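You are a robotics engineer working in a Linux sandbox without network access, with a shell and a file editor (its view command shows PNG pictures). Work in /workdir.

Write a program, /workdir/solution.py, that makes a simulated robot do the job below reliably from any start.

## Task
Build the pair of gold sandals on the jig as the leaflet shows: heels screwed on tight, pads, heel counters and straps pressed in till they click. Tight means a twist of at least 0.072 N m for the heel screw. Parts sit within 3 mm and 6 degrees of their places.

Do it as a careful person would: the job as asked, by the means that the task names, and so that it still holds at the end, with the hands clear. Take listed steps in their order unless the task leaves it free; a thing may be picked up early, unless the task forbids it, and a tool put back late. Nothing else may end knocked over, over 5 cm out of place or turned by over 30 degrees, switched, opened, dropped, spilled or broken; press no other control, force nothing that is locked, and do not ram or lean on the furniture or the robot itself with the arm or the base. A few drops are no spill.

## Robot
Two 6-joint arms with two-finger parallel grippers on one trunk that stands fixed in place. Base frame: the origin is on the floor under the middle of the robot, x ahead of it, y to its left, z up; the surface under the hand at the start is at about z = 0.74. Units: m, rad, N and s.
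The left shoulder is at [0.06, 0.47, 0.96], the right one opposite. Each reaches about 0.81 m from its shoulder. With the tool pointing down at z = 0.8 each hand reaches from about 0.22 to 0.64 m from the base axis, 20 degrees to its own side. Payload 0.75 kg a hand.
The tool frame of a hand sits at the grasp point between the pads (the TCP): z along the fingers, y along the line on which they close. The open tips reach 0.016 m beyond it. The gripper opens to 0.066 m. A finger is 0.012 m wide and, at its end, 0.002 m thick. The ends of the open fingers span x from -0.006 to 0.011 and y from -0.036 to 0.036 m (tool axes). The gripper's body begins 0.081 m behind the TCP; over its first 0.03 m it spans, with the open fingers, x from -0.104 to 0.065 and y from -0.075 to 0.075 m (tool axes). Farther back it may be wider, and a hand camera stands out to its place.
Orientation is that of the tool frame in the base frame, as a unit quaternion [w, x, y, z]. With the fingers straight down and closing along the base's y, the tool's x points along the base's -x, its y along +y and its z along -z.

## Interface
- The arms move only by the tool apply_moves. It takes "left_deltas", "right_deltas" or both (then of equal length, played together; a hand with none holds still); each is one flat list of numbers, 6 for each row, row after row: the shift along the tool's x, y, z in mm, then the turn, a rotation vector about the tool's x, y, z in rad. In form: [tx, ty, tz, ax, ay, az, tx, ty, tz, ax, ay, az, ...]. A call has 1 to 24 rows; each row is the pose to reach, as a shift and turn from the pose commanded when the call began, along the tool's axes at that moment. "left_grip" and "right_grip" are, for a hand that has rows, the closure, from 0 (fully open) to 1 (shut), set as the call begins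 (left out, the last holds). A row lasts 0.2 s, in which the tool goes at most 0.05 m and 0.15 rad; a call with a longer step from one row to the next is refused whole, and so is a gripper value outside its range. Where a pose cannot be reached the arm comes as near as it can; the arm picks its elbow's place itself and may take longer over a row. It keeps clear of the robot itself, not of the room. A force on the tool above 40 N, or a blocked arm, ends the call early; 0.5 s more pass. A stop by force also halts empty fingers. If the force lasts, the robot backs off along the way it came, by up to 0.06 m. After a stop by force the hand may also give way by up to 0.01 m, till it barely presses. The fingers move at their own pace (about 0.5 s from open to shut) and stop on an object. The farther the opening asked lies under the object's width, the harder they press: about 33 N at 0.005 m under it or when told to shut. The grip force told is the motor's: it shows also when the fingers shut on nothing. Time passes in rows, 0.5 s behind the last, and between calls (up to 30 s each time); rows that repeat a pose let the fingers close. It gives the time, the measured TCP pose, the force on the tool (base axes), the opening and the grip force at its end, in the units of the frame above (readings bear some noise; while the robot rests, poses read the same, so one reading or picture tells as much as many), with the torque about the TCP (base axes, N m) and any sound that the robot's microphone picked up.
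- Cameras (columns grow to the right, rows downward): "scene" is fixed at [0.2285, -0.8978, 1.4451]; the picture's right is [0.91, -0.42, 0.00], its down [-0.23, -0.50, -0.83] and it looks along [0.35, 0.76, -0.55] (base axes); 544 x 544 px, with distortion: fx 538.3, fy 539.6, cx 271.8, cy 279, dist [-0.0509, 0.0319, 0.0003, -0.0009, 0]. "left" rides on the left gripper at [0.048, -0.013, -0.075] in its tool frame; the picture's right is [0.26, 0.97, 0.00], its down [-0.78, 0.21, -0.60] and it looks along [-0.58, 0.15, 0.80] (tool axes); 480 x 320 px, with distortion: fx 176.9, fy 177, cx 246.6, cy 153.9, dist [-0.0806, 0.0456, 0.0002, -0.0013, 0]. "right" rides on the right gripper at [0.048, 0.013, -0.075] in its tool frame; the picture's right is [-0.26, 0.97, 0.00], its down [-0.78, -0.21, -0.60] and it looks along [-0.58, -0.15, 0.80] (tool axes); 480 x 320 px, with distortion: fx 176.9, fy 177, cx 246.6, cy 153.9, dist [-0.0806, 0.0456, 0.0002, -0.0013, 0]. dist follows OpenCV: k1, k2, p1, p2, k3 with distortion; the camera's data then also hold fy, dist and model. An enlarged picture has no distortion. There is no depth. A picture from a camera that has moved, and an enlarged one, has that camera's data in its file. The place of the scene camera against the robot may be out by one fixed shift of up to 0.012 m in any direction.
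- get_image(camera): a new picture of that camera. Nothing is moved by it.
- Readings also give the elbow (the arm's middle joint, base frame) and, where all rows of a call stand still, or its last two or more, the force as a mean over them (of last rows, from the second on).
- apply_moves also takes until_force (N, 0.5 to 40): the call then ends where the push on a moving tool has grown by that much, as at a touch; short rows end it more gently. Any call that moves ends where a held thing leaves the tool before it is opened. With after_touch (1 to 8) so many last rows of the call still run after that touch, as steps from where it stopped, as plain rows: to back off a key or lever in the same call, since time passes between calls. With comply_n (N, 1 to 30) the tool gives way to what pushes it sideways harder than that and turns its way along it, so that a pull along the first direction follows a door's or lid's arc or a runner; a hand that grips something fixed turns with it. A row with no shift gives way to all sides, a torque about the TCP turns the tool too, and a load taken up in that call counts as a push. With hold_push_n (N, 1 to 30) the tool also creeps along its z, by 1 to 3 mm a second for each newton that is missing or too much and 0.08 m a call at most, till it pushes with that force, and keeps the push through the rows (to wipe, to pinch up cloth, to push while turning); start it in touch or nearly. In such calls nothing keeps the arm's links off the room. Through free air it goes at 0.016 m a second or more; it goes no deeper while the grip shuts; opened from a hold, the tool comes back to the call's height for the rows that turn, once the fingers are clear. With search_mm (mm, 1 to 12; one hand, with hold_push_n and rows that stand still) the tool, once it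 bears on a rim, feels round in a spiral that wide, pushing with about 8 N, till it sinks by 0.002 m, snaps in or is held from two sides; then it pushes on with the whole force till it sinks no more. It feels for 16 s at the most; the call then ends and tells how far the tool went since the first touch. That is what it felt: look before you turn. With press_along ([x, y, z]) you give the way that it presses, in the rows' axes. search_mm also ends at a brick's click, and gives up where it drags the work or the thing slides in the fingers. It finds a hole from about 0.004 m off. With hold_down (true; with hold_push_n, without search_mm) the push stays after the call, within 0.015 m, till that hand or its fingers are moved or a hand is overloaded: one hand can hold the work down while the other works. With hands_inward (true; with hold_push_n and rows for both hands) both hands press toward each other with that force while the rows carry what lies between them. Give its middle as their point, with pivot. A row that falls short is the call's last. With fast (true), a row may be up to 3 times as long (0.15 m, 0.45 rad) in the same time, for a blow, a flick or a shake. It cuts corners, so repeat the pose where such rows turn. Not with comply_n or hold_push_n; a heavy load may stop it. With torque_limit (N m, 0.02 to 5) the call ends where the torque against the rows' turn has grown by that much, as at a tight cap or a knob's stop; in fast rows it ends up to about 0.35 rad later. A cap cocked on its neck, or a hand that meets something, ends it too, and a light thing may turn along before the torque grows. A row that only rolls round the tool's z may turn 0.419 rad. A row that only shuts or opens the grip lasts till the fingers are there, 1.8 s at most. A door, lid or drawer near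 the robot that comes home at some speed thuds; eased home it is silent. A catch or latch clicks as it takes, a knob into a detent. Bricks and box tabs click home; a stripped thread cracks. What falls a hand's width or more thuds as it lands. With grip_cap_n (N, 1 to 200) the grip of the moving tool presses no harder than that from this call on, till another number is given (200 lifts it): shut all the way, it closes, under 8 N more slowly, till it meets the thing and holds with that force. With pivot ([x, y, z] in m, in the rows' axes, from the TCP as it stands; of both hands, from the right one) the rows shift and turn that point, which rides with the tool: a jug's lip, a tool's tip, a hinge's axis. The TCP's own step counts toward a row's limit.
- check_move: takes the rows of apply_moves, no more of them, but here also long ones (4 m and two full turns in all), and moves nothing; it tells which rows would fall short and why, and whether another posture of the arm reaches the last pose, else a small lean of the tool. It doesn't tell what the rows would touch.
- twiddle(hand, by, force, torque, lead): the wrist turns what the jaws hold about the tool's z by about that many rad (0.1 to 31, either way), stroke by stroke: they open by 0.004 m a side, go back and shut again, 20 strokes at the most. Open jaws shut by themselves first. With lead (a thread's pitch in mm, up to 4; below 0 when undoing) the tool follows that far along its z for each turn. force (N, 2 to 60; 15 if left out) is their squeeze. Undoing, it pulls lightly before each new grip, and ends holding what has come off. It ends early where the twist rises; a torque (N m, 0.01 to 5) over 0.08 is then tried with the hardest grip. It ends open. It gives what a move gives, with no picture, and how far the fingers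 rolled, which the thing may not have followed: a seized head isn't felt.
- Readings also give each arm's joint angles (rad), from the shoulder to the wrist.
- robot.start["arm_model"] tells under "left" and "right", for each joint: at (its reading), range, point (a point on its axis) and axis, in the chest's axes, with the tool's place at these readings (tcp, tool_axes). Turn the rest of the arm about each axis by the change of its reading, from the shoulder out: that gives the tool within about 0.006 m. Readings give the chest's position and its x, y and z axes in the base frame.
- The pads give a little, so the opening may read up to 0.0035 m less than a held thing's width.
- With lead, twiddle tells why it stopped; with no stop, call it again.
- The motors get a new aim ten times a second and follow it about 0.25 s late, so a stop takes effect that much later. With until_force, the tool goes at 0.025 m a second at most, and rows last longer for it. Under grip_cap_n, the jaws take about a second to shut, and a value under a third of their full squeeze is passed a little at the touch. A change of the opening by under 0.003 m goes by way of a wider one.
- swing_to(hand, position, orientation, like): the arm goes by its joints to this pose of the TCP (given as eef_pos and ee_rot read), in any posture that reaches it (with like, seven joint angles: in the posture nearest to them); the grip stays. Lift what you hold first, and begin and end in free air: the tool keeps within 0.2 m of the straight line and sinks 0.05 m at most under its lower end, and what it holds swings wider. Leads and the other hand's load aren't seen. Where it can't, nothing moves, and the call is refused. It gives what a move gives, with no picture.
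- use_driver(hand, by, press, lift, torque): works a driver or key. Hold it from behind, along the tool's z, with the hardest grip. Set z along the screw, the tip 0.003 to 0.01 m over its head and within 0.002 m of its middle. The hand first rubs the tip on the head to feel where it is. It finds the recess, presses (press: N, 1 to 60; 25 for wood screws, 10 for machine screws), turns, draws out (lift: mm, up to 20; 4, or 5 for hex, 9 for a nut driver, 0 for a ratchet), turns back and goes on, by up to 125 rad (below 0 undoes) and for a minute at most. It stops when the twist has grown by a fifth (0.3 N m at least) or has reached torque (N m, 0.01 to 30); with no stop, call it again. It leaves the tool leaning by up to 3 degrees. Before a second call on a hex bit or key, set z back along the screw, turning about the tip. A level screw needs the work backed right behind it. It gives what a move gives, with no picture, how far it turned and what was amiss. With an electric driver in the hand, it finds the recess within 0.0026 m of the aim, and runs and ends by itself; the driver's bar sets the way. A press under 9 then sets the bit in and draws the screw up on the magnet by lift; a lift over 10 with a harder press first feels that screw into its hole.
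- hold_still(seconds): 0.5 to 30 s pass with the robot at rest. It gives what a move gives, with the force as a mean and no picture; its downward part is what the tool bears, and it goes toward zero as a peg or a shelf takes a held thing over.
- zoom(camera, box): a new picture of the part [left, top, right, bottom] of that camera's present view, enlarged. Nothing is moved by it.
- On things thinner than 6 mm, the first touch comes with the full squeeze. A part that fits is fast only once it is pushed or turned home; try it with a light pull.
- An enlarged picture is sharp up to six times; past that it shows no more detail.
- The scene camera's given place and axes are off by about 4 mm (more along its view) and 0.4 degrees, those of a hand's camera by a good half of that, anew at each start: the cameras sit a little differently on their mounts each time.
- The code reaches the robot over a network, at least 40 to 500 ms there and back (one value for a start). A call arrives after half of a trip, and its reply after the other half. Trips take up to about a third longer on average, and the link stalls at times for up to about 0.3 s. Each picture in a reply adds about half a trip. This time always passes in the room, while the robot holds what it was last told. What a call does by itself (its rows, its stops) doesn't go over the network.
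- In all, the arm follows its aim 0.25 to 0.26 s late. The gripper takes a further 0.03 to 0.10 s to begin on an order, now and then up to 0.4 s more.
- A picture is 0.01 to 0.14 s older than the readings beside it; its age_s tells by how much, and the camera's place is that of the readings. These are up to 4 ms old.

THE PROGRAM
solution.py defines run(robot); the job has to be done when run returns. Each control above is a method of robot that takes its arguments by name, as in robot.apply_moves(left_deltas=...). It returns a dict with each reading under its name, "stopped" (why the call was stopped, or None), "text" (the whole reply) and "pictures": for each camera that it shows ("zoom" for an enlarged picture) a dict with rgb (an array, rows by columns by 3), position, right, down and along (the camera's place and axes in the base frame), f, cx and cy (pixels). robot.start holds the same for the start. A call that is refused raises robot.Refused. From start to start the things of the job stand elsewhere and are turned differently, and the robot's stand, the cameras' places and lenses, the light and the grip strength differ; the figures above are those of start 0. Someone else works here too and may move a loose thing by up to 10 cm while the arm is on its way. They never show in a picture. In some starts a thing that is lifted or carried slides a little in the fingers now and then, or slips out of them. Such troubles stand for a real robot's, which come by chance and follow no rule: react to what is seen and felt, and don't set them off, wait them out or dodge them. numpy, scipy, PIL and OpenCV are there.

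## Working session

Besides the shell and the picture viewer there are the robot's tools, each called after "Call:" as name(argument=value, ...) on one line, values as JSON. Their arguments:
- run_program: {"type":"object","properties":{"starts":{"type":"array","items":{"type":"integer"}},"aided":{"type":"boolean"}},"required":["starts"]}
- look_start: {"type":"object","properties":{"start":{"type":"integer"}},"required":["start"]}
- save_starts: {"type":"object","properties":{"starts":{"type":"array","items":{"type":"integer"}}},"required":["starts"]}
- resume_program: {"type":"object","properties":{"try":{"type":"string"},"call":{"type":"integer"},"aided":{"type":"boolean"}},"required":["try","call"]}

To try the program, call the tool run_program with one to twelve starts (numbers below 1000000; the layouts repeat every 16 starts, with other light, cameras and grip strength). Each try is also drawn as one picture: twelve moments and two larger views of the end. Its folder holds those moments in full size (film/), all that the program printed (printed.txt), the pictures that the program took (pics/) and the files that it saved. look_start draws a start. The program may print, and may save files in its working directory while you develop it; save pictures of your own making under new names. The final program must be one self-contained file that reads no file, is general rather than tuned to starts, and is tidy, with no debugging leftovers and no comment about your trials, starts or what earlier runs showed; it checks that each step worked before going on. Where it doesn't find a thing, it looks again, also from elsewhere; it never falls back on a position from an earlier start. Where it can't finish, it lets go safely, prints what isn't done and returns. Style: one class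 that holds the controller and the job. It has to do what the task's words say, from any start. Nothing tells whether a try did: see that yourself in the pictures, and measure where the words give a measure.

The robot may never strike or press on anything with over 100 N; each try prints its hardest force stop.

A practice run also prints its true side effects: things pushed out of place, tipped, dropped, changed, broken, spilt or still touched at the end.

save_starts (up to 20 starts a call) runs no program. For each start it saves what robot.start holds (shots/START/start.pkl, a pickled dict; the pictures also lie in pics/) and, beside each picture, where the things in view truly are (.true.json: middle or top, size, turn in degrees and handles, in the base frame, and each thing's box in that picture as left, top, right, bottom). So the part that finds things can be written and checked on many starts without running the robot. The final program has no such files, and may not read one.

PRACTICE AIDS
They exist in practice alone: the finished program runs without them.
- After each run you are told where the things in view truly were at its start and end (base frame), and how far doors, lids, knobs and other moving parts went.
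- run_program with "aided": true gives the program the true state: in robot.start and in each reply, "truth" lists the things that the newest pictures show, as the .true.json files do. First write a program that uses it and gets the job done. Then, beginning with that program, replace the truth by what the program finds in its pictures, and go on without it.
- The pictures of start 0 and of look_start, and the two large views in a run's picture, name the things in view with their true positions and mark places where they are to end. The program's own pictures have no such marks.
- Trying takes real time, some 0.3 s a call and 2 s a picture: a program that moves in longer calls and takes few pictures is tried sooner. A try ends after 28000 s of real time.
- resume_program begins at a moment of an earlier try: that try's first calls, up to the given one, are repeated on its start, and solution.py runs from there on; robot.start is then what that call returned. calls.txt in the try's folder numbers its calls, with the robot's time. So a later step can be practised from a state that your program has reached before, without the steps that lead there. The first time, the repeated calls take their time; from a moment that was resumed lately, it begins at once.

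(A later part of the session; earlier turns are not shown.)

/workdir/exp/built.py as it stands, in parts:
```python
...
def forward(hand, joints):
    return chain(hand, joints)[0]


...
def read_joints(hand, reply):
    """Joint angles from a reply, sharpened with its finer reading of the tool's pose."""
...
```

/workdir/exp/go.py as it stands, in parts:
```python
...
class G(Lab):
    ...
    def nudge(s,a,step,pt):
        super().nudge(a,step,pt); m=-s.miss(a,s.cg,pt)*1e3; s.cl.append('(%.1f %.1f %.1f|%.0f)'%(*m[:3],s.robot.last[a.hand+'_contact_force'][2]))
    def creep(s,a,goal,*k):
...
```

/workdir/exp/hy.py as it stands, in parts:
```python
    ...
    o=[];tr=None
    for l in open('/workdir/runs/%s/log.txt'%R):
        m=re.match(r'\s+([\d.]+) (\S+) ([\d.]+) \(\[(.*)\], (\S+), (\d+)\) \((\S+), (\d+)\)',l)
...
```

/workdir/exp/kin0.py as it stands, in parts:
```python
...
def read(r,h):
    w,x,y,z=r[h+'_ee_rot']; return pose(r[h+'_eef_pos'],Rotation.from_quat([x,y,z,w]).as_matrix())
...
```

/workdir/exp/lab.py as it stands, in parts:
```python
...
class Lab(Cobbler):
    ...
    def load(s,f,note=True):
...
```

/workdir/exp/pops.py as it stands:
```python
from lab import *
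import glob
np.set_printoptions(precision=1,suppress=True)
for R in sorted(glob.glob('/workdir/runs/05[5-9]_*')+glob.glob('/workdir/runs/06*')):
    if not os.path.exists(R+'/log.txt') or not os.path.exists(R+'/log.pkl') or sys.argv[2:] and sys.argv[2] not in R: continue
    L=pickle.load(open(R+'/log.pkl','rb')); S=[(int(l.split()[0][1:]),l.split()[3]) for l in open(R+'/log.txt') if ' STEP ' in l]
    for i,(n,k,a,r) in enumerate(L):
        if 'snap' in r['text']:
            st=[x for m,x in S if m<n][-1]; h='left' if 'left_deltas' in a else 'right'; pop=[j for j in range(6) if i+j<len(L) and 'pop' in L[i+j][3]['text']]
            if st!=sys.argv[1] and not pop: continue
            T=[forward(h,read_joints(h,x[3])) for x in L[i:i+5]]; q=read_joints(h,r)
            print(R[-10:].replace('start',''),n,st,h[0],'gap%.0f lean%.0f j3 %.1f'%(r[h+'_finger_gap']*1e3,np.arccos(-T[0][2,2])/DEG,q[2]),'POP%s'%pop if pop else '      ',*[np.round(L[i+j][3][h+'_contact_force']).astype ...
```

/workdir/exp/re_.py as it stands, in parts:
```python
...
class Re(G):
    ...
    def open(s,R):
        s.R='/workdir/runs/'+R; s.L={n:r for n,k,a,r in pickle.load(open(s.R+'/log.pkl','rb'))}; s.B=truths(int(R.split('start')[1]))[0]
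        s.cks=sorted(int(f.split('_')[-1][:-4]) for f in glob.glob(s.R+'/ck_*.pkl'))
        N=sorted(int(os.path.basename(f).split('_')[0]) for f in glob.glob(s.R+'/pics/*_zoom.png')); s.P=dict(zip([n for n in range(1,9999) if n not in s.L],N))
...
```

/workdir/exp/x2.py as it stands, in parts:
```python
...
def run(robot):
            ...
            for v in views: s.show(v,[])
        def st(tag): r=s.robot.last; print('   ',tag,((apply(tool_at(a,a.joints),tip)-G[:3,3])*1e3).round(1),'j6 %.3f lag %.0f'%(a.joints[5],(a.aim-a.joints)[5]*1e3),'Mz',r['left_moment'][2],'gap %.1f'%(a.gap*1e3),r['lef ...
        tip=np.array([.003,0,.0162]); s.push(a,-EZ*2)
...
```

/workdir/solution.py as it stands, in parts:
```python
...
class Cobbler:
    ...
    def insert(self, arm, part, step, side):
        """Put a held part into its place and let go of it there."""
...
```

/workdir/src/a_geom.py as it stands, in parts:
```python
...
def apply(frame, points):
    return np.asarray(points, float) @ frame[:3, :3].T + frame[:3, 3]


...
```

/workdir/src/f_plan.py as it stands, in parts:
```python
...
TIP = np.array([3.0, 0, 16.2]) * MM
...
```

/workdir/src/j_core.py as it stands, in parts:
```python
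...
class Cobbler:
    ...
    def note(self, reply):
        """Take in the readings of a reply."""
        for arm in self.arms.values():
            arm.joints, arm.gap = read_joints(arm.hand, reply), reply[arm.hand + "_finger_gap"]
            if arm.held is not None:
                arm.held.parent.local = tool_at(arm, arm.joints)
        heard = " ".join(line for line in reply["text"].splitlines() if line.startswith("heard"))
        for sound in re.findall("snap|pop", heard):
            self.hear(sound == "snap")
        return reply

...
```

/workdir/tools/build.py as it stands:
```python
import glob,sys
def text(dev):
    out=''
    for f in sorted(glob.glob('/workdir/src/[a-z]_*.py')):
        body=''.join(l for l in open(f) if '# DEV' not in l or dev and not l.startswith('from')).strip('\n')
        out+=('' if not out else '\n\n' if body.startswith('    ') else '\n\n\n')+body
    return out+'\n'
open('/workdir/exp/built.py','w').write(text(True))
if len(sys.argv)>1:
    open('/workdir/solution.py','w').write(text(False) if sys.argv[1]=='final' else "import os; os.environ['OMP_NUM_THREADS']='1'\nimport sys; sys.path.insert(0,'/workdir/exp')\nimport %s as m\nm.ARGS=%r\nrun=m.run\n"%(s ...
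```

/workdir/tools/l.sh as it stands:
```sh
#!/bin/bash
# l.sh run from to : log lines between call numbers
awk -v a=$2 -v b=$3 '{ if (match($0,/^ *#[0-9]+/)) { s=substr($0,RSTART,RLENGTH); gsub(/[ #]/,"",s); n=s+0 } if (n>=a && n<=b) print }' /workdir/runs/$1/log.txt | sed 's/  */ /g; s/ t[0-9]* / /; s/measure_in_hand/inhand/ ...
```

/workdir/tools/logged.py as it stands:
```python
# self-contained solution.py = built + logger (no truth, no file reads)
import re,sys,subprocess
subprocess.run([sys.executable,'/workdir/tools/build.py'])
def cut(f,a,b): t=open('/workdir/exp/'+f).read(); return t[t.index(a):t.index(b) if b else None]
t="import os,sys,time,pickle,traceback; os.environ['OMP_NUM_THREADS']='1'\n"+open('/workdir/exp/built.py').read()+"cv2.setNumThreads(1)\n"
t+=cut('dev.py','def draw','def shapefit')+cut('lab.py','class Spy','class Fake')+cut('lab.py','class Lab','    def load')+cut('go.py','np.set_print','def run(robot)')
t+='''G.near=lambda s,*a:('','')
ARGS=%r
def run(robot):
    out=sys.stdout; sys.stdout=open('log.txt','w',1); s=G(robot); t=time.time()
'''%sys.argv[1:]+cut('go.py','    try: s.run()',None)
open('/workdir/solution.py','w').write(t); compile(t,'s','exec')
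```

```bash
cd /workdir; cp -r src tmp/src_060; mkdir -p tmp/t && cd tmp/t && python - <<'E'
import sys,pickle; sys.path.insert(0,'/workdir')
import solution
class R:
    Refused=KeyError; start=pickle.load(open('/workdir/shots/0/start.pkl','rb'))
solution.run(R())
E
```

```text
    ~~~~~~~~~~~~~~~^^
  File "/workdir/solution.py", line 1865, in find_board
    picture = self.robot.zoom(camera="scene", box=[0, 0, width, height])["pictures"]["zoom"]
              ~~~~~~~~~~~~~~~^^^^^^^^^^^^^^^^^^^^^^^^^^^^^^^^^^^^^^^^^^^
  File "/workdir/solution.py", line 2669, in f
    try: r=getattr(s.r,k)(**a)
           ~~~~~~~^^^^^^^
AttributeError: 'R' object has no attribute 'zoom'

left [('heel', ['left', 'right'])]  cpu 5 real 0
```

Call:
run_program(starts=[65,67,68,69,70,71,72,73,76,78,79,83], aided=false)

```text
start 65: the program ran to its end; ended at 2201 s after 1637 calls; force stops 0; side effects: none; picture: runs/060_start65/film.png
truly, at the start (base frame, m): block heel middle [0.718, 0.352, 0.765], turned -102.0 degrees; left sandal sole middle [0.455, 0.17, 0.775], turned -90.0 degrees; block heel middle [0.685, 0.257, 0.765], turned -169.0 degrees; right sandal sole middle [0.455, -0.19, 0.775], turned -90.0 degrees; heel pad middle [0.315, 0.275, 0.761], turned -90.0 degrees; heel counter middle [0.565, 0.297, 0.774], turned -74.0 degrees; wide strap middle [0.323, 0.336, 0.773], turned 129.0 degrees; bow strap middle [0.284, 0.167, 0.756], turned -65.0 degrees; heel screw middle [0.275, 0.043, 0.758], turned -159.0 degrees; heel pad middle [0.315, -0.295, 0.761], turned -90.0 degrees; heel counter middle [0.416, -0.273, 0.774], turned -114.0 degrees; wide strap middle [0.48, -0.295, 0.775], turned -90.0 degrees; bow strap middle [0.536, -0.327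, 0.77], turned -168.0 degrees; sandal jig middle [0.455, -0.01, 0.756], turned -90.0 degrees; sandal kit board middle [0.44, -0.01, 0.767], turned -90.0 degrees; cross screwdriver middle [0.44, -0.388, 0.764], turned 0.0 degrees
truly, at the end (base frame, m): block heel middle [0.362, -0.063, 0.782], turned -91.0 degrees; left sandal sole middle [0.454, 0.047, 0.783], turned -90.0 degrees; block heel middle [0.361, 0.047, 0.782], turned -94.0 degrees; right sandal sole middle [0.455, -0.063, 0.783], turned -90.0 degrees; heel pad middle [0.363, 0.046, 0.814], turned -88.0 degrees; heel counter middle [0.355, 0.046, 0.828], turned -90.0 degrees; wide strap middle [0.487, 0.047, 0.783], turned -90.0 degrees; bow strap middle [0.531, 0.047, 0.779], turned -89.0 degrees; heel screw middle [0.364, -0.063, 0.804], turned 71.0 degrees; heel pad middle [0.364, -0.064, 0.814], turned -74.0 degrees; heel counter middle [0.356, -0.064, 0.828], turned -90.0 degrees; wide strap middle [0.488, -0.063, 0.783], turned -89.0 degrees; bow strap middle [0.532, -0.062, 0.779], turned -89.0 degrees; cross screwdriver middle [0.439, -0.386, 0.764], turned 0.0 degrees
left [] #1183 the pad has not clicked in|#1319 stopped in row 14 (right hand): the held thing left the tool cpu 169 real 2888

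start 67: the program ran to its end; ended at 2887 s after 1712 calls; force stops 1, the hardest at 42 N; side effects: none; picture: runs/060_start67/film.png
truly, at the start (base frame, m): block heel middle [0.638, 0.436, 0.765], turned 118.0 degrees; left sandal sole middle [0.505, 0.12, 0.775], turned -90.0 degrees; block heel middle [0.557, 0.451, 0.765], turned -5.0 degrees; right sandal sole middle [0.505, -0.24, 0.775], turned -90.0 degrees; heel screw middle [0.523, 0.403, 0.749], turned 13.0 degrees; heel pad middle [0.365, 0.225, 0.761], turned -90.0 degrees; heel counter middle [0.393, 0.298, 0.77], turned -127.0 degrees; wide strap middle [0.61, 0.198, 0.773], turned 159.0 degrees; bow strap middle [0.319, 0.159, 0.755], turned 141.0 degrees; heel screw middle [0.571, 0.358, 0.758], turned -36.0 degrees; heel pad middle [0.365, -0.345, 0.761], turned -90.0 degrees; heel counter middle [0.333, -0.254, 0.77], turned -169.0 degrees; wide strap middle [0.702, -0.372, 0.764], turned 140.0 degrees; bow strap middle [0.625, -0.322, 0.769], turned 92.0 degrees; sandal kit board middle [0.49, -0.06, 0.767], turned -90.0 degrees; sandal jig middle [0.505, -0.06, 0.756], turned -90.0 degrees
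truly, at the end (base frame, m): block heel middle [0.414, -0.005, 0.782], turned -89.0 degrees; left sandal sole middle [0.506, -0.006, 0.783], turned -91.0 degrees; block heel middle [0.413, -0.116, 0.782], turned -88.0 degrees; right sandal sole middle [0.506, -0.115, 0.783], turned -90.0 degrees; heel pad middle [0.415, -0.005, 0.814], turned -60.0 degrees; heel counter middle [0.407, -0.005, 0.828], turned -90.0 degrees; wide strap middle [0.539, -0.006, 0.783], turned 89.0 degrees; bow strap middle [0.583, -0.006, 0.779], turned -91.0 degrees; heel pad middle [0.415, -0.115, 0.814], turned -71.0 degrees; heel counter middle [0.407, -0.115, 0.828], turned -90.0 degrees; wide strap middle [0.539, -0.115, 0.783], turned -90.0 degrees; bow strap middle [0.583, -0.115, 0.779], turned 90.0 degrees; cross screwdriver middle [0.49, -0.438, 0.764], turned 0.0 degrees
left [] #352 the left sole is not where it was|#414 stopped in row 8 (right hand): the held thing left the tool;|#1383 the pad has not clicked in|#1572 stopped in row 6 (left hand): the force on the tool passed i cpu 176 real 3141

start 68: the program ran to its end; ended at 889 s after 511 calls; force stops 0; side effects: none; picture: runs/060_start68/film.png
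truly, at the start (base frame, m): block heel middle [0.509, 0.355, 0.765], turned -74.0 degrees; left sandal sole middle [0.455, 0.07, 0.775], turned -90.0 degrees; block heel middle [0.523, 0.173, 0.774], turned -39.0 degrees; right sandal sole middle [0.455, -0.29, 0.775], turned -90.0 degrees; heel screw middle [0.296, 0.021, 0.758], turned -4.0 degrees; heel pad middle [0.315, 0.175, 0.761], turned -90.0 degrees; heel counter middle [0.33, 0.336, 0.764], turned 120.0 degrees; wide strap middle [0.661, 0.195, 0.764], turned -150.0 degrees; bow strap middle [0.289, 0.117, 0.769], turned -107.0 degrees; heel screw middle [0.567, 0.371, 0.749], turned 107.0 degrees; heel pad middle [0.315, -0.395, 0.761], turned -90.0 degrees; heel counter middle [0.385, -0.416, 0.775], turned 123.0 degrees; wide strap middle [0.599, -0.472, 0.773], turned -91.0 degrees; bow strap middle [0.521, -0.418, 0.769], turned -96.0 degrees; sandal jig middle [0.455, -0.11, 0.756], turned -90.0 degrees; sandal kit board middle [0.44, -0.11, 0.767], turned -90.0 degrees
truly, at the end (base frame, m): block heel middle [0.362, -0.055, 0.782], turned -89.0 degrees; left sandal sole middle [0.395, 0.048, 0.773], turned 104.0 degrees; block heel middle [0.363, -0.165, 0.782], turned -90.0 degrees; right sandal sole middle [0.456, -0.165, 0.783], turned -90.0 degrees; heel pad middle [0.315, 0.175, 0.761], turned -90.0 degrees; heel counter middle [0.33, 0.336, 0.764], turned 120.0 degrees; wide strap middle [0.661, 0.195, 0.764], turned -150.0 degrees; bow strap middle [0.289, 0.117, 0.769], turned -107.0 degrees; heel pad middle [0.315, -0.395, 0.761], turned -90.0 degrees; heel counter middle [0.385, -0.416, 0.775], turned 123.0 degrees; wide strap middle [0.599, -0.472, 0.773], turned -91.0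 degrees; bow strap middle [0.521, -0.418, 0.769], turned -96.0 degrees; cross screwdriver middle [0.44, -0.488, 0.764], turned 0.0 degrees
left [('sole', ['left'])] #282 stopped in row 12 (left hand): the held thing left the tool;|#371 no way to bring the left sole to its place|#385 no way to bring the left sole to its place|#397 no way to bring the left sole to its place|#410 no way to bring the left sole to its place|#422 no way to bring the left sole to its place|#435 no way to bring the left sole to its place|#447 no way to bring the left sole to its place|#460 no way to bring the left sole to its place|#472 no way to bring the left sole to its place|#4 cpu 71 real 921

start 69: the program ran to its end; ended at 2190 s after 1592 calls; force stops 0; side effects: none; picture: runs/060_start69/film.png
truly, at the start (base frame, m): block heel middle [0.635, 0.362, 0.765], turned 98.0 degrees; left sandal sole middle [0.555, 0.07, 0.775], turned -90.0 degrees; block heel middle [0.431, 0.237, 0.774], turned -65.0 degrees; right sandal sole middle [0.555, -0.29, 0.775], turned -90.0 degrees; heel screw middle [0.609, 0.296, 0.758], turned -1.0 degrees; heel pad middle [0.415, 0.175, 0.761], turned -90.0 degrees; heel counter middle [0.687, 0.162, 0.77], turned -90.0 degrees; wide strap middle [0.759, 0.269, 0.764], turned -158.0 degrees; bow strap middle [0.448, 0.332, 0.76], turned 29.0 degrees; heel screw middle [0.578, 0.288, 0.758], turned -132.0 degrees; heel pad middle [0.415, -0.395, 0.761], turned -90.0 degrees; heel counter middle [0.768, -0.389, 0.76], turned 62.0 degrees; wide strap middle [0.547, -0.407, 0.773], turned 64.0 degrees; bow strap middle [0.66, -0.395, 0.771], turned -90.0 degrees; sandal kit board middle [0.54, -0.11, 0.767], turned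 -90.0 degrees; sandal jig middle [0.555, -0.11, 0.756], turned -90.0 degrees
truly, at the end (base frame, m): block heel middle [0.463, -0.166, 0.782], turned -88.0 degrees; left sandal sole middle [0.555, -0.056, 0.783], turned -91.0 degrees; block heel middle [0.462, -0.056, 0.782], turned -88.0 degrees; right sandal sole middle [0.556, -0.166, 0.783], turned -91.0 degrees; heel pad middle [0.464, -0.055, 0.814], turned -62.0 degrees; heel counter middle [0.688, 0.162, 0.77], turned -90.0 degrees; wide strap middle [0.759, 0.269, 0.764], turned -158.0 degrees; bow strap middle [0.448, 0.332, 0.76], turned 29.0 degrees; heel screw middle [0.464, -0.166, 0.804], turned 175.0 degrees; heel pad middle [0.415, -0.395, 0.761], turned -90.0 degrees; heel counter middle [0.768, -0.389, 0.76], turned 62.0 degrees; wide strap middle [0.547, -0.407, 0.773], turned 64.0 degrees; bow strap middle [0.66, -0.395, 0.771], turned -90.0 degrees; sandal kit board middle [0.54, -0.11, 0.767], turned -90.0 degrees; sandal jig middle [0.556, -0.11, 0.756], turned -90.0 degrees; sandal leaflet middle [0.849, -0.031, 0.873], turned -92.0 degrees
left [('pad', ['left', 'right'])] #427 no way to bring the screw to its place|#1282 the pad has not clicked in|#1308 the pad has not clicked in|#1334 the pad has not clicked in|#1359 the pad has not clicked in|#1385 the pad has not clicked in|#1411 the pad has not clicked in|#1438 the pad has not clicked in|#1468 the pad has not clicked in|#1489 the pad has not clicked in|#1515 the pad has not clicked in|#1540 the pad has not clicked in|#1567 the pad has not clicked in|#1592 the pad has not clicked in cpu 141 real 2560

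start 70: the program ran to its end; ended at 2356 s after 1476 calls; force stops 0; side effects: none; picture: runs/060_start70/film.png
truly, at the start (base frame, m): block heel middle [0.339, 0.504, 0.765], turned -179.0 degrees; left sandal sole middle [0.405, 0.22, 0.775], turned -90.0 degrees; block heel middle [0.482, 0.546, 0.765], turned -64.0 degrees; right sandal sole middle [0.405, -0.14, 0.775], turned -90.0 degrees; heel pad middle [0.265, 0.325, 0.761], turned -90.0 degrees; heel counter middle [0.565, 0.546, 0.76], turned -173.0 degrees; wide strap middle [0.362, 0.415, 0.773], turned 53.0 degrees; bow strap middle [0.51, 0.379, 0.769], turned 127.0 degrees; heel screw middle [0.395, 0.349, 0.758], turned 162.0 degrees; heel pad middle [0.265, -0.245, 0.761], turned -90.0 degrees; heel counter middle [0.582, -0.271, 0.761], turned 153.0 degrees; wide strap middle [0.445, -0.257, 0.773], turned 158.0 degrees; bow strap middle [0.347, -0.296, 0.769], turned -178.0 degrees; sandal jig middle [0.405, 0.04, 0.756], turned -90.0 degrees; sandal kit board middle [0.39, 0.04, 0.767], turned -90.0 degrees; cross screwdriver middle [0.39, -0.338, 0.764], turned 0.0 degrees
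truly, at the end (base frame, m): block heel middle [0.313, -0.014, 0.782], turned -89.0 degrees; left sandal sole middle [0.406, 0.095, 0.783], turned -91.0 degrees; block heel middle [0.313, 0.096, 0.782], turned -91.0 degrees; right sandal sole middle [0.406, -0.014, 0.783], turned -90.0 degrees; heel pad middle [0.315, 0.096, 0.814], turned -122.0 degrees; heel counter middle [0.307, 0.096, 0.828], turned -90.0 degrees; wide strap middle [0.439, 0.094, 0.783], turned -91.0 degrees; bow strap middle [0.483, 0.094, 0.779], turned 90.0 degrees; heel pad middle [0.315, -0.014, 0.814], turned -76.0 degrees; heel counter middle [0.307, -0.014, 0.828], turned -90.0 degrees; wide strap middle [0.439, -0.014, 0.783], turned -90.0 degrees; bow strap middle [0.483, -0.014, 0.779], turned -90.0 degrees; cross screwdriver middle [0.39, -0.338, 0.764], turned 0.0 degrees
left []  cpu 141 real 2822

start 71: the program ran to its end; ended at 2417 s after 1761 calls; force stops 0; side effects: none; picture: runs/060_start71/film.png
truly, at the start (base frame, m): block heel middle [0.716, 0.207, 0.765], turned -155.0 degrees; left sandal sole middle [0.455, 0.07, 0.775], turned -90.0 degrees; block heel middle [0.394, 0.42, 0.765], turned 56.0 degrees; right sandal sole middle [0.455, -0.29, 0.775], turned -90.0 degrees; heel screw middle [0.59, 0.277, 0.758], turned 160.0 degrees; heel pad middle [0.315, 0.175, 0.761], turned -90.0 degrees; heel counter middle [0.648, 0.164, 0.761], turned -109.0 degrees; wide strap middle [0.327, 0.292, 0.773], turned -157.0 degrees; bow strap middle [0.346, 0.233, 0.769], turned 157.0 degrees; heel pad middle [0.315, -0.395, 0.761], turned -90.0 degrees; heel counter middle [0.293, -0.317, 0.77], turned 88.0 degrees; wide strap middle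 [0.635, -0.441, 0.751], turned -103.0 degrees; bow strap middle [0.488, -0.417, 0.77], turned 57.0 degrees; sandal jig middle [0.455, -0.11, 0.756], turned -90.0 degrees; sandal kit board middle [0.44, -0.11, 0.767], turned -90.0 degrees; red heater lead middle [0.59, 0.47, 0.743]
truly, at the end (base frame, m): block heel middle [0.364, -0.165, 0.782], turned -91.0 degrees; left sandal sole middle [0.456, -0.056, 0.783], turned -90.0 degrees; block heel middle [0.364, -0.055, 0.782], turned -93.0 degrees; right sandal sole middle [0.457, -0.166, 0.783], turned -90.0 degrees; heel pad middle [0.365, -0.056, 0.814], turned -73.0 degrees; heel counter middle [0.357, -0.055, 0.828], turned -91.0 degrees; wide strap middle [0.489, -0.056, 0.783], turned -90.0 degrees; bow strap middle [0.533, -0.057, 0.779], turned -90.0 degrees; heel pad middle [0.366, -0.165, 0.814], turned -57.0 degrees; heel counter middle [0.358, -0.165, 0.828], turned -90.0 degrees; wide strap middle [0.49, -0.166, 0.783], turned 90.0 degrees; bow strap middle [0.534, -0.166, 0.779], turned -90.0 degrees; cross screwdriver middle [0.441, -0.488, 0.764], turned 0.0 degrees
left [] #359 the right sole is not where it was|#1639 stopped in row 7 (right hand): the held thing left the tool; cpu 185 real 3097

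start 72: the program ran to its end; ended at 2644 s after 1705 calls; force stops 0; side effects: none; picture: runs/060_start72/film.png
truly, at the start (base frame, m): block heel middle [0.509, 0.329, 0.774], turned 80.0 degrees; left sandal sole middle [0.505, 0.12, 0.775], turned -90.0 degrees; block heel middle [0.715, 0.194, 0.761], turned 141.0 degrees; right sandal sole middle [0.505, -0.24, 0.775], turned -90.0 degrees; heel screw middle [0.296, 0.099, 0.749], turned -47.0 degrees; heel pad middle [0.365, 0.225, 0.761], turned -90.0 degrees; heel counter middle [0.55, 0.212, 0.774], turned -36.0 degrees; wide strap middle [0.698, 0.352, 0.748], turned -126.0 degrees; bow strap middle [0.412, 0.336, 0.769], turned 49.0 degrees; heel screw middle [0.472, 0.385, 0.749], turned -125.0 degrees; heel pad middle [0.365, -0.345, 0.761], turned -90.0 degrees; heel counter middle [0.334, -0.429, 0.77], turned -113.0 degrees; wide strap middle [0.549, -0.366, 0.774], turned 5.0 degrees; bow strap middle [0.661, -0.451, 0.753], turned -178.0 degrees; sandal kit board middle [0.49, -0.06, 0.767], turned -90.0 degrees; sandal jig middle [0.505, -0.06, 0.756], turned -90.0 degrees
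truly, at the end (base frame, m): block heel middle [0.413, -0.005, 0.782], turned -89.0 degrees; left sandal sole middle [0.505, -0.006, 0.783], turned -91.0 degrees; block heel middle [0.412, -0.116, 0.782], turned -88.0 degrees; right sandal sole middle [0.505, -0.116, 0.783], turned -90.0 degrees; heel pad middle [0.414, -0.005, 0.814], turned -121.0 degrees; heel counter middle [0.406, -0.005, 0.828], turned -91.0 degrees; wide strap middle [0.538, -0.007, 0.783], turned 89.0 degrees; bow strap middle [0.582, -0.116, 0.779], turned 90.0 degrees; heel pad middle [0.414, -0.115, 0.814], turned -60.0 degrees; heel counter middle [0.406, -0.115, 0.828], turned -90.0 degrees; wide strap middle [0.538, -0.116, 0.783], turned 90.0 degrees; bow strap middle [0.582, -0.007, 0.779], turned -90.0 degrees; cross screwdriver middle [0.49, -0.438, 0.764], turned 0.0 degrees
left [] #1202 the pad has not clicked in cpu 179 real 3202

start 73: the program ran to its end; ended at 3194 s after 1825 calls; force stops 0; side effects: none; picture: runs/060_start73/film.png
truly, at the start (base frame, m): block heel middle [0.59, 0.418, 0.76], turned 179.0 degrees; left sandal sole middle [0.455, 0.12, 0.775], turned -90.0 degrees; block heel middle [0.682, 0.217, 0.765], turned 72.0 degrees; right sandal sole middle [0.455, -0.24, 0.775], turned -90.0 degrees; heel screw middle [0.3, 0.156, 0.758], turned 115.0 degrees; heel pad middle [0.315, 0.225, 0.761], turned -90.0 degrees; heel counter middle [0.36, 0.44, 0.76], turned -147.0 degrees; wide strap middle [0.538, 0.21, 0.76], turned -61.0 degrees; bow strap middle [0.531, 0.401, 0.76], turned 86.0 degrees; heel screw middle [0.282, 0.326, 0.758], turned 28.0 degrees; heel pad middle [0.315, -0.345, 0.761], turned -90.0 degrees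; heel counter middle [0.583, -0.418, 0.77], turned -94.0 degrees; wide strap middle [0.48, -0.345, 0.775], turned -90.0 degrees; bow strap middle [0.609, -0.365, 0.753], turned 11.0 degrees; sandal jig middle [0.455, -0.06, 0.756], turned -90.0 degrees; sandal kit board middle [0.44, -0.06, 0.767], turned -90.0 degrees
truly, at the end (base frame, m): block heel middle [0.363, -0.114, 0.782], turned -89.0 degrees; left sandal sole middle [0.457, -0.005, 0.783], turned -91.0 degrees; block heel middle [0.364, -0.004, 0.782], turned -89.0 degrees; right sandal sole middle [0.456, -0.115, 0.783], turned -91.0 degrees; heel screw middle [0.365, -0.114, 0.804], turned 54.0 degrees; heel pad middle [0.366, -0.004, 0.814], turned -105.0 degrees; heel counter middle [0.358, -0.004, 0.828], turned -91.0 degrees; wide strap middle [0.49, -0.006, 0.783], turned -91.0 degrees; bow strap middle [0.534, -0.006, 0.779], turned 89.0 degrees; heel screw middle [0.365, -0.004, 0.804], turned -27.0 degrees; heel pad middle [0.365, -0.114, 0.814], turned -77.0 degrees; heel counter middle [0.357, -0.114, 0.828], turned -90.0 degrees; wide strap middle [0.489, -0.115, 0.783], turned -91.0 degrees; bow strap middle [0.533, -0.116, 0.779], turned 89.0 degrees; cross screwdriver middle [0.44, -0.438, 0.764], turned 0.0 degrees
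left [] #1258 the pad has not clicked in|#1286 the pad has not clicked in|#1315 the pad has not clicked in|#1346 the pad has not clicked in|#1374 the pad has not clicked in|#1403 the pad has not clicked in|#1431 the pad has not clicked in cpu 201 real 3471

start 76: the program ran to its end; ended at 2386 s after 1645 calls; force stops 0; side effects: none; picture: runs/060_start76/film.png
truly, at the start (base frame, m): block heel middle [0.408, 0.523, 0.765], turned -102.0 degrees; left sandal sole middle [0.505, 0.22, 0.775], turned -90.0 degrees; block heel middle [0.491, 0.504, 0.76], turned -157.0 degrees; right sandal sole middle [0.505, -0.14, 0.775], turned -90.0 degrees; heel screw middle [0.667, 0.295, 0.749], turned -7.0 degrees; heel pad middle [0.365, 0.325, 0.761], turned -90.0 degrees; heel counter middle [0.385, 0.389, 0.77], turned 150.0 degrees; wide strap middle [0.554, 0.32, 0.773], turned -88.0 degrees; bow strap middle [0.695, 0.362, 0.76], turned 166.0 degrees; heel screw middle [0.551, 0.535, 0.743], turned -16.0 degrees; heel pad middle [0.365, -0.245, 0.761], turned -90.0 degrees; heel counter middle [0.503, -0.256, 0.77], turned 105.0 degrees; bow strap middle [0.647, -0.232, 0.756], turned -23.0 degrees; sandal jig middle [0.505, 0.04, 0.756], turned -90.0 degrees; sandal kit board middle [0.49, 0.04, 0.767], turned -90.0 degrees; cross screwdriver middle [0.49, -0.338, 0.764], turned 0.0 degrees
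truly, at the end (base frame, m): block heel middle [0.413, 0.095, 0.782], turned -91.0 degrees; left sandal sole middle [0.506, 0.095, 0.783], turned -90.0 degrees; block heel middle [0.412, -0.015, 0.782], turned -89.0 degrees; right sandal sole middle [0.505, -0.015, 0.783], turned -91.0 degrees; heel pad middle [0.415, 0.094, 0.814], turned -120.0 degrees; heel counter middle [0.407, 0.094, 0.828], turned -89.0 degrees; wide strap middle [0.539, 0.095, 0.783], turned -90.0 degrees; bow strap middle [0.582, -0.017, 0.779], turned 89.0 degrees; heel pad middle [0.414, -0.014, 0.814], turned -75.0 degrees; heel counter middle [0.405, -0.014, 0.828], turned -91.0 degrees; wide strap middle [0.538, -0.016, 0.783], turned 89.0 degrees; bow strap middle [0.583, 0.096, 0.779], turned -90.0 degrees
left []  cpu 156 real 3044

start 78: the program ran to its end; ended at 2249 s after 1636 calls; force stops 0; side effects: none; picture: runs/060_start78/film.png
truly, at the start (base frame, m): block heel middle [0.474, 0.218, 0.774], turned 41.0 degrees; left sandal sole middle [0.405, 0.12, 0.775], turned -90.0 degrees; block heel middle [0.524, 0.403, 0.765], turned -49.0 degrees; right sandal sole middle [0.405, -0.24, 0.775], turned -90.0 degrees; heel pad middle [0.265, 0.225, 0.761], turned -90.0 degrees; heel counter middle [0.412, 0.402, 0.76], turned 93.0 degrees; wide strap middle [0.211, 0.157, 0.754], turned 55.0 degrees; bow strap middle [0.295, 0.305, 0.769], turned -78.0 degrees; heel pad middle [0.265, -0.345, 0.761], turned -90.0 degrees; heel counter middle [0.243, -0.249, 0.77], turned 116.0 degrees; wide strap middle [0.435, -0.357, 0.773], turned -6.0 degrees; bow strap middle [0.589, -0.399, 0.747], turned 173.0 degrees; sandal jig middle [0.405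, -0.06, 0.756], turned -90.0 degrees; sandal kit board middle [0.39, -0.06, 0.767], turned -90.0 degrees
truly, at the end (base frame, m): block heel middle [0.313, -0.116, 0.782], turned -90.0 degrees; left sandal sole middle [0.405, -0.007, 0.783], turned -90.0 degrees; block heel middle [0.313, -0.006, 0.782], turned -93.0 degrees; right sandal sole middle [0.406, -0.116, 0.783], turned -91.0 degrees; heel pad middle [0.314, -0.006, 0.814], turned -105.0 degrees; heel counter middle [0.306, -0.006, 0.828], turned -90.0 degrees; wide strap middle [0.438, -0.007, 0.783], turned 90.0 degrees; bow strap middle [0.482, -0.007, 0.779], turned 90.0 degrees; heel pad middle [0.315, -0.115, 0.814], turned -61.0 degrees; heel counter middle [0.307, -0.115, 0.828], turned -91.0 degrees; wide strap middle [0.439, -0.117, 0.783], turned 89.0 degrees; bow strap middle [0.483, -0.117, 0.779], turned 90.0 degrees; cross screwdriver middle [0.39, -0.438, 0.764], turned 0.0 degrees
left [] #327 stopped in row 9 (right hand): the held thing left the tool;|#785 the screw is not where it was cpu 191 real 2833

start 79: the program ran to its end; ended at 2523 s after 1690 calls; force stops 0; side effects: none; picture: runs/060_start79/film.png
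truly, at the start (base frame, m): block heel middle [0.466, 0.318, 0.774], turned -45.0 degrees; left sandal sole middle [0.555, 0.12, 0.775], turned -90.0 degrees; block heel middle [0.511, 0.434, 0.765], turned -163.0 degrees; right sandal sole middle [0.555, -0.24, 0.775], turned -90.0 degrees; heel screw middle [0.6, 0.411, 0.749], turned 18.0 degrees; heel pad middle [0.415, 0.225, 0.761], turned -90.0 degrees; heel counter middle [0.615, 0.299, 0.77], turned 103.0 degrees; wide strap middle [0.676, 0.41, 0.764], turned 161.0 degrees; bow strap middle [0.621, 0.191, 0.769], turned 5.0 degrees; heel screw middle [0.388, 0.001, 0.758], turned 131.0 degrees; heel pad middle [0.415, -0.345, 0.761], turned -90.0 degrees; heel counter middle [0.49, -0.345, 0.775], turned -90.0 degrees; wide strap middle [0.542, -0.33, 0.757], turned 82.0 degrees; bow strap middle [0.647, -0.374, 0.77], turned 1.0 degrees; sandal kit board middle [0.54, -0.06, 0.767], turned -90.0 degrees; sandal jig middle [0.555, -0.06, 0.756], turned -90.0 degrees
truly, at the end (base frame, m): block heel middle [0.463, -0.115, 0.782], turned -88.0 degrees; left sandal sole middle [0.555, -0.006, 0.783], turned -90.0 degrees; block heel middle [0.463, -0.006, 0.782], turned -90.0 degrees; right sandal sole middle [0.556, -0.115, 0.783], turned -91.0 degrees; heel pad middle [0.464, -0.006, 0.814], turned -150.0 degrees; heel counter middle [0.456, -0.006, 0.828], turned -90.0 degrees; wide strap middle [0.589, -0.116, 0.783], turned 89.0 degrees; bow strap middle [0.632, -0.005, 0.779], turned -90.0 degrees; heel pad middle [0.465, -0.114, 0.814], turned -60.0 degrees; heel counter middle [0.457, -0.114, 0.828], turned -91.0 degrees; wide strap middle [0.588, -0.005, 0.783], turned 90.0 degrees;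 bow strap middle [0.633, -0.116, 0.779], turned -90.0 degrees; cross screwdriver middle [0.54, -0.438, 0.764], turned 0.0 degrees
solution.py:1085: RuntimeWarning: divide by zero encountered in scalar divide
  return np.where(spare > -margin, LAST_RESORT * (spare < 0) * (0.5 - spare / margin), np.inf)
solution.py:1085: RuntimeWarning: invalid value encountered in scalar multiply
  return np.where(spare > -margin, LAST_RESORT * (spare < 0) * (0.5 - spare / margin), np.inf)
left [] #1335 the fingers missed the wide|#1503 the fingers missed the bow cpu 182 real 3087

start 83: the program ran to its end; ended at 2288 s after 1648 calls; force stops 1, the hardest at 55 N; side effects: none; picture: runs/060_start83/film.png
truly, at the start (base frame, m): block heel middle [0.638, 0.436, 0.765], turned 118.0 degrees; left sandal sole middle [0.505, 0.12, 0.775], turned -90.0 degrees; block heel middle [0.557, 0.451, 0.765], turned -5.0 degrees; right sandal sole middle [0.505, -0.24, 0.775], turned -90.0 degrees; heel screw middle [0.523, 0.402, 0.749], turned 12.0 degrees; heel pad middle [0.365, 0.225, 0.761], turned -90.0 degrees; heel counter middle [0.393, 0.298, 0.77], turned -127.0 degrees; wide strap middle [0.61, 0.198, 0.773], turned 159.0 degrees; bow strap middle [0.319, 0.159, 0.755], turned 141.0 degrees; heel screw middle [0.571, 0.358, 0.758], turned -36.0 degrees; heel pad middle [0.365, -0.345, 0.761], turned -90.0 degrees; heel counter middle [0.333, -0.254, 0.77], turned -169.0 degrees; wide strap middle [0.702, -0.372, 0.764], turned 139.0 degrees; bow strap middle [0.625, -0.322, 0.769], turned 92.0 degrees; sandal kit board middle [0.49, -0.06, 0.767], turned -90.0 degrees; sandal jig middle [0.505, -0.06, 0.756], turned -90.0 degrees
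truly, at the end (base frame, m): block heel middle [0.413, -0.006, 0.782], turned -88.0 degrees; left sandal sole middle [0.506, -0.005, 0.783], turned -90.0 degrees; block heel middle [0.412, -0.115, 0.782], turned -90.0 degrees; right sandal sole middle [0.506, -0.116, 0.783], turned -91.0 degrees; heel pad middle [0.415, -0.005, 0.814], turned -62.0 degrees; heel counter middle [0.407, -0.005, 0.828], turned -90.0 degrees; wide strap middle [0.539, -0.116, 0.783], turned 90.0 degrees; bow strap middle [0.583, -0.005, 0.779], turned -90.0 degrees; heel pad middle [0.415, -0.115, 0.814], turned -76.0 degrees; heel counter middle [0.406, -0.115, 0.828], turned -90.0 degrees; wide strap middle [0.539, -0.005, 0.783], turned -90.0 degrees; bow strap middle [0.583, -0.117, 0.779], turned 89.0 degrees; cross screwdriver middle [0.49, -0.438, 0.764], turned 0.0 degrees
left [] #349 the left sole does not sit right|#1304 stopped in row 12 (left hand): the held thing left the tool;|#1397 the right arm fell short|#1480 stopped in row 5 (left hand): the force on the tool passed i cpu 186 real 2870
```

```bash
cd /workdir; cd exp; python pops.py pad 060 | cut -c1-120; cd ..; tools/l.sh 060_start69 1215 1335 200
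```

```text
60_65 1165 pad l gap28 lean5 j3 1.2 POP[1] [-1  2  2] [ 4 -5  0] [ 1 -1  0] [-3.   2.6 25.4]
60_65 1177 pad l gap2 lean6 j3 1.2 POP[1] [-4  5 -2] [ 4 -6  0] [ 5 -7  1] [-0.4  1.1 26. ]
60_65 1199 pad l gap1 lean6 j3 1.2        [-4  5 -2] [ 4 -4  2] [ 3 -3  1] [-1.1  0.2 29.3]
60_65 1247 pad r gap28 lean6 j3 1.4 POP[2] [3 5 8] [3 4 4] [3 5 0] [-1.9  1.2 17.4]
60_65 1262 pad r gap2 lean1 j3 1.3        [1 1 2] [2 3 0] [4 6 0] [-0.3 -0.6 27.7]
60_67 1285 pad l gap28 lean14 j3 1.1        [-4  6  2] [-1  2 -1] [-2  2  0] [-2.9  4.9 30.8]
60_67 1320 pad r gap28 lean2 j3 1.4        [3 4 1] [ 1  1 -1] [-1 -1 -1] [-0.5 -1.1 29.9]
60_67 1376 pad r gap1 lean1 j3 1.3 POP[1] [-3 -2 -2] [3 5 0] [-2 -3 -2] [-0.3 -1.8 29.3]
60_67 1402 pad r gap2 lean1 j3 1.3        [2 2 0] [4 5 1] [-1 -1 -2] [ 0.8 -1.2 29.7]
60_69 1262 pad l gap28 lean34 j3 1.0 POP[1] [-4  5  0] [0 0 0] [ 2 -1  0] [-9.7 14.7 22.7]
60_69 1276 pad r gap2 lean18 j3 1.2 POP[1] [-1 -2 -1] [ 1  1 -1] [6 6 2] [-5.9 -4.5 27.4]
60_69 1302 pad r gap1 lean11 j3 1.0 POP[1] [2 1 0] [5 6 0] [5 6 1] [-0.6 -2.9 31.8]
60_69 1327 pad r gap2 lean10 j3 1.0 POP[1] [-2 -2 -2] [-1  0  0] [-2 -2 -1] [-4.  -0.7 28. ]
60_69 1353 pad r gap2 lean10 j3 1.0 POP[1] [ 4  4 -1] [5 5 0] [-5 -6 -2] [-4.4 -1.4 29.9]
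60_69 1379 pad r gap2 lean10 j3 1.0 POP[1] [-2 -3  0] [0 1 0] [4 3 0] [-1.6 -4.5 27.5]
60_69 1405 pad r gap2 lean10 j3 0.9 POP[1] [0 0 0] [6 6 1] [-2 -1 -1] [ 0.4 -5.1 28.2]
60_69 1432 pad r gap2 lean3 j3 0.8 POP[2] [3 2 1] [8 9 1] [-9 -9 -2] [ 1.2 -0.  37.6]
60_69 1462 pad r gap2 lean33 j3 1.6 POP[2] [0 0 1] [-2 -3 -2] [0 0 0] [-12.7  -7.3  27.5]
60_69 1482 pad r gap2 lean3 j3 0.8 POP[2] [ 0 -1  2] [3 4 1] [-2 -2 -1] [ 1.3 -0.1 29.2]
60_69 1509 pad r gap2 lean3 j3 0.8 POP[1] [-1  0 -1] [8 8 1] [-5 -6 -2] [-0.6 -0.5 34.4]
60_69 1534 pad r gap3 lean3 j3 0.8 POP[1] [-3 -4 -2] [7 8 1] [5 6 1] [-0.4 -1.  31.4]
60_69 1561 pad r gap3 lean27 j3 1.4 POP[2] [0 1 2] [2 2 0] [ 0  2 -1] [ -5.1 -11.3  28. ]
60_69 1585 pad r gap1 lean33 j3 1.5 POP[1] [2 3 2] [-1 -2 -1] [2 4 0] [-15.6  -2.3  25.7]
60_70 1139 pad l gap28 lean2 j3 1.6        [-1  2 -1] [ 1 -1  0] [ 0 -1  0] [-0.7  0.3 30.6]
60_70 1189 pad r gap42 lean3 j3 1.2        [4 6 1] [0 1 0] [-4 -1 -1] [ 265.1 -273.6  -58.7]
60_71 1266 pad l gap28 lean10 j3 0.8 POP[1] [ 5 -8  9] [ 1  0 -1] [ 1 -2  0] [-1.8  0.3 17.9]
60_71 1283 pad r gap3 lean6 j3 1.2        [-1 -2 -2] [4 7 0] [ 2  3 -1] [ 0.5 -0.3 30.1]
60_71 1321 pad r gap28 lean7 j3 1.7        [-2 -2  3] [-1 -1 -1] [ 1  1 -1] [ 0.5 -0.5 30.1]
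60_72 1147 pad l gap28 lean12 j3 1.0        [0 2 0] [-2  1 -1] [-3  2  0] [-5.6  3.3 28.6]
60_72 1185 pad r gap28 lean2 j3 1.4 POP[1] [4 3 1] [-2 -3  0] [ 2  3 -1] [-1.1  0.5 27.9]
60_72 1196 pad r gap2 lean2 j3 1.4 POP[1] [-3 -4 -3] [-4 -4 -2] [ 2  3 -1] [ 0.5  0.3 28.1]
60_72 1220 pad r gap1 lean3 j3 1.4        [ 2  3 -1] [0 1 1] [6 5 0] [ 0.4  0.  27.9]
60_73 1200 pad l gap28 lean0 j3 0.9        [-4  4  0] [ 3 -5 -1] [-2  3 -2] [-0.3  2.7 30.4]
60_73 1238 pad r gap28 lean4 j3 1.5 POP[1] [-4 -5  3] [ 0 -1  0] [2 4 1] [ 0.2 -0.1 30.2]
60_73 1252 pad r gap1 lean3 j3 1.5 POP[1] [-1  0 -1] [ 1  1 -2] [3 3 0] [ 1.  -0.  30.6]
60_73 1279 pad r gap1 lean3 j3 1.5 POP[2] [2 1 1] [ 2  1 -1] [-1  1  0] [ 0.8 -0.9 29.6]
60_73 1309 pad r gap2 lean3 j3 1.5 POP[1] [ 1  2 -1] [-1 -2 -2] [2 2 0] [ 0.1 -0.4 30.5]
60_73 1339 pad r gap2 lean3 j3 1.5 POP[1] [-2 -2 -1] [ 2  2 -1] [3 4 1] [ 1.3  0.3 30.5]
60_73 1368 pad r gap1 lean4 j3 1.5 POP[2] [3 2 1] [0 0 0] [0 0 0] [ 1.2 -1.  31.6]
60_73 1397 pad r gap3 lean22 j3 1.1 POP[1] [-4 -5 -2] [-4 -5 -1] [ 4  4 -1] [12.9  3.1 26.8]
60_73 1425 pad r gap1 lean27 j3 1.8 POP[2] [4 3 1] [ 3  3 -1] [ 1  3 -2] [-12.3  -3.3  27.5]
60_73 1452 pad r gap3 lean3 j3 1.5        [1 2 2] [2 2 0] [1 1 0] [ 1.2 -0.9 29.1]
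60_76 1219 pad l gap28 lean3 j3 1.3 POP[1] [ 2 -1  5] [-2  2 -2] [ 6 -6  2] [ 0.1  0.3 29.3]
60_76 1233 pad l gap1 lean1 j3 1.3        [ 6 -6  0] [ 4 -5  0] [0 0 0] [-2.4  0.1 29.2]
60_76 1268 pad r gap28 lean11 j3 1.1        [-7 -8  2] [-4 -6 -1] [4 8 1] [-4.  -3.5 27.1]
60_78 1246 pad l gap28 lean10 j3 1.2 POP[1] [-2  0  9] [ 1 -2  0] [ 0 -2  0] [ 1.  2. 30.]
60_78 1261 pad r gap2 lean3 j3 1.1        [1 3 2] [-2 -2 -1] [-3 -4 -2] [-0.5 -0.2 30.5]
60_78 1298 pad r gap28 lean2 j3 1.7        [1 2 6] [ 0  0 -1] [-2 -3 -1] [ 0.2 -1.6 29.7]
60_79 1158 pad l gap28 lean25 j3 1.1        [ 1 -4  8] [ 2 -1  0] [ 0  1 -1] [-7.8 10.2 25.3]
60_79 1191 pad r gap28 lean4 j3 1.1        [-6 -6  2] [-1  0 -1] [-2 -1 -1] [-0.9 -0.3 29.1]
60_83 1173 pad l gap28 lean14 j3 1.0        [ 1 -2  8] [0 0 1] [-4  5 -2] [-2.4  7.  31. ]
60_83 1206 pad r gap28 lean2 j3 1.4        [3 2 0] [ 1  0 -1] [2 2 0] [-1.8 -1.4 26.1]
#1217 meas gauge 2 0.86 [-0. -0. 0. 0.1 -0.1 -0.2]
#1217 sits screw left [1.4e-01 -1.3e+00 -5.4e+00 -1.7e-01 -7.2e-03 8.4e-05] False ('', '')
#1223 meas look_over 2 0.90 [0.1 0.6 -0.1 0.6 -0.1 0.2]
#1223 over left [0.2 0.6 0.2 -0.1 -0.1 -0.7] True ('', '')
#1228 meas look_over 2 0.89 [0. -0.1 -0.1 0. -0. 0. ]
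#1228 over right [0.1 0.7 0.1 0.2 0.1 -0.9] True ('', '')
#1228 STEP pad ['left', 'right']
#1228 plan pad 2.3 l29/t34
#1228 plan pad 0.9 r29/t0
#1228 plan pad 2.3 l29/t34
#1230 meas close_in 1 0.92 [0.7 -0.6 -0.2 -0.2 -0. 0. ]
#1234 pinch left pad gap 28.1 of 29.0 26.5 [-0.2 0.9 -0.7]
#1237 meas inhand 1 0.93 [0.5 -0.8 1.2 -0.5 0.3 -0.4]
#1239 meas inhand 1 0.90 [-0. 0.1 -0. -0.1 -0. 1.3]
#1243 meas gauge 2 0.93 [-1. 1.3 0.2 0.9 0.3 2.2]
 #1262 apply_moves: heard: snap
#1262 creep 18 (0.9 0.8 4.4|4)(0.9 0.0 4.1|4)(-1.0 -0.9 3.4|3)(-1.5 -0.8 1.7|2)(-1.4 -0.7 1.6|2)(-1.3 -0.6 1.5|2)(-1.3 -0.7 1.4|3)(-1.2 -0.8 1.3|3)(-0.9 -0.4 0.7|4)
 #1263 apply_moves: heard: pop
#1267 meas gauge 2 0.73 [0.5 -0.3 -0.6 0.4 0.5 3.3]
#1267 sits pad left [-0. -0.5 0.1 0.3 0.7 -0. ] False ('', '')
#1267 STEP pad ['left', 'right']
 #1276 apply_moves: heard: snap
#1276 creep 5 (-0.7 -1.0 5.2|1)(-1.1 -1.5 1.4|0)(0.2 0.7 1.9|2)(0.2 0.7 1.7|2)(0.3 0.5 1.4|3)
 #1277 apply_moves: heard: pop
#1282 meas gauge 2 0.82 [-0.2 -0.2 0. 0.1 -0.3 -2.9]
#1282 sits pad left [-2.5e-01 -9.2e-01 -1.4e-01 7.0e-01 3.3e-01 -9.0e-04] False ('', '')
Mishap: the pad has not clicked in
#1282 MISHAP ['advance', 'advance', 'press']
#1288 meas look_over 2 0.90 [0. 0.1 -0.2 0.8 0.2 0. ]
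#1288 over left [-0.3 0.3 0.3 0.3 0. -0.4] True ('', '')
#1293 meas look_over 2 0.86 [0.2 -0.3 0.7 0.1 0.2 0.1]
#1293 over right [0.2 0.4 0.8 0.3 0.2 -0.8] True ('', '')
#1293 STEP pad ['left', 'right']
 #1302 apply_moves: heard: snap
#1302 creep 6 (0.1 -0.1 5.9|1)(0.4 0.3 5.6|3)(0.6 -0.4 3.9|2)(-0.0 -0.3 2.9|3)(-0.7 -0.3 1.6|3)(-0.7 -0.2 1.6|4)
 #1303 apply_moves: heard: pop
#1308 meas gauge 2 0.80 [-0.1 1.1 0.2 -0.9 -0.2 1.1]
#1308 sits pad left [0. -0.5 -0. 0.4 0.2 -0. ] False ('', '')
Mishap: the pad has not clicked in
#1308 MISHAP ['advance', 'advance', 'press']
#1314 meas look_over 2 0.89 [-0.2 0.4 0. 0.4 0.1 0. ]
#1314 over left [-0.8 0.8 0.4 0.2 -0. -0.6] True ('', '')
#1319 meas look_over 2 0.88 [-0.2 0.1 -0.6 -0. -0.1 -0. ]
#1319 over right [0.1 0.6 0.1 0.2 0.1 -0.9] True ('', '')
#1319 STEP pad ['left', 'right']
 #1327 apply_moves: heard: snap
#1327 creep 5 (-1.3 -0.4 1.9|-0)(-1.0 -0.4 1.2|0)(0.4 0.6 1.5|3)(0.4 0.6 1.3|3)(0.6 0.9 1.2|8)
 #1328 apply_moves: heard: pop
#1334 meas gauge 2 0.83 [0.7 0.2 0.1 -0.2 0. 0. ]
#1334 sits pad left [1.3e-02 -4.0e-01 6.3e-02 3.0e-01 2.4e-01 3.0e-04] False ('', '')
Mishap: the pad has not clicked in
#1334 MISHAP ['advance', 'advance', 'press']
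```

```bash
cd /workdir/exp; cat > pops2.py <<'E'
from lab import *
import glob,re
np.set_printoptions(precision=1,suppress=True)
for R in sorted(glob.glob('/workdir/runs/05[5-9]_*')+glob.glob('/workdir/runs/06*')):
    if not os.path.exists(R+'/log.txt') or not os.path.exists(R+'/log.pkl'): continue
    L=pickle.load(open(R+'/log.pkl','rb')); txt=open(R+'/log.txt').read(); S=[(int(l.split()[0][1:]),l.split()[3]) for l in txt.split('\n') if ' STEP ' in l]
    g=max(r['left_finger_force'] for n,k,a,r in L); o=''
    for i,(n,k,a,r) in enumerate(L):
        if 'snap' in r['text'] and [x for m,x in S if m<n][-1]=='pad':
            h='left' if 'left_deltas' in a else 'right'; pop=[j for j in range(6) if i+j<len(L) and 'pop' in L[i+j][3]['text']]
            z=[apply(forward(h,read_joints(h,L[j][3])),TIP)*1e3 for j in (i-1,i)]
            o+=(' | ' if r[h+'_finger_gap']>.01 else ' ')+'%s%.0f/%.1f%s'%(h[0],r[h+'_contact_force'][2],(z[0]-z[1])[2],'P%d'%pop[0] if pop else '')
    if o: print(R[-10:].replace('start',''),'g%.0f'%g,o)
E
python pops2.py | cut -c1-230; grep -h "heard" ../runs/060_start69/log.txt | cut -d: -f2- | sort | uniq -c; python - <<'E'
import pickle
L=pickle.load(open('/workdir/runs/060_start69/log.pkl','rb'))
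print([r['text'][-200:] for n,k,a,r in L if n==1277])
E
sed -n '/^def pad_shape/,/^def /p' ../src/c_models.py
```

```text
     14  heard: pop
     14  heard: snap
[".2246, -0.289, 1.1429]\nright joints allow a turn about the tool's z of: [2.793, -3.142]\nchest position: [-0.0002, -0.0, 0.96]\nchest axes: [[1.0, 0.0, 0.0], [0.0, 1.0, 0.0], [0.0, 0.0, 1.0]]\nheard: pop"]
def pad_shape():
    return mesh(turned(0, 0, [(14.5, 0), (14.5, 5.4)], WHITE, 32))


def pegs(x, y):Traceback (most recent call last):
  File "/workdir/exp/pops2.py", line 7, in <module>
    g=max(r['left_finger_force'] for n,k,a,r in L); o=''
ValueError: max() iterable argument is empty
```

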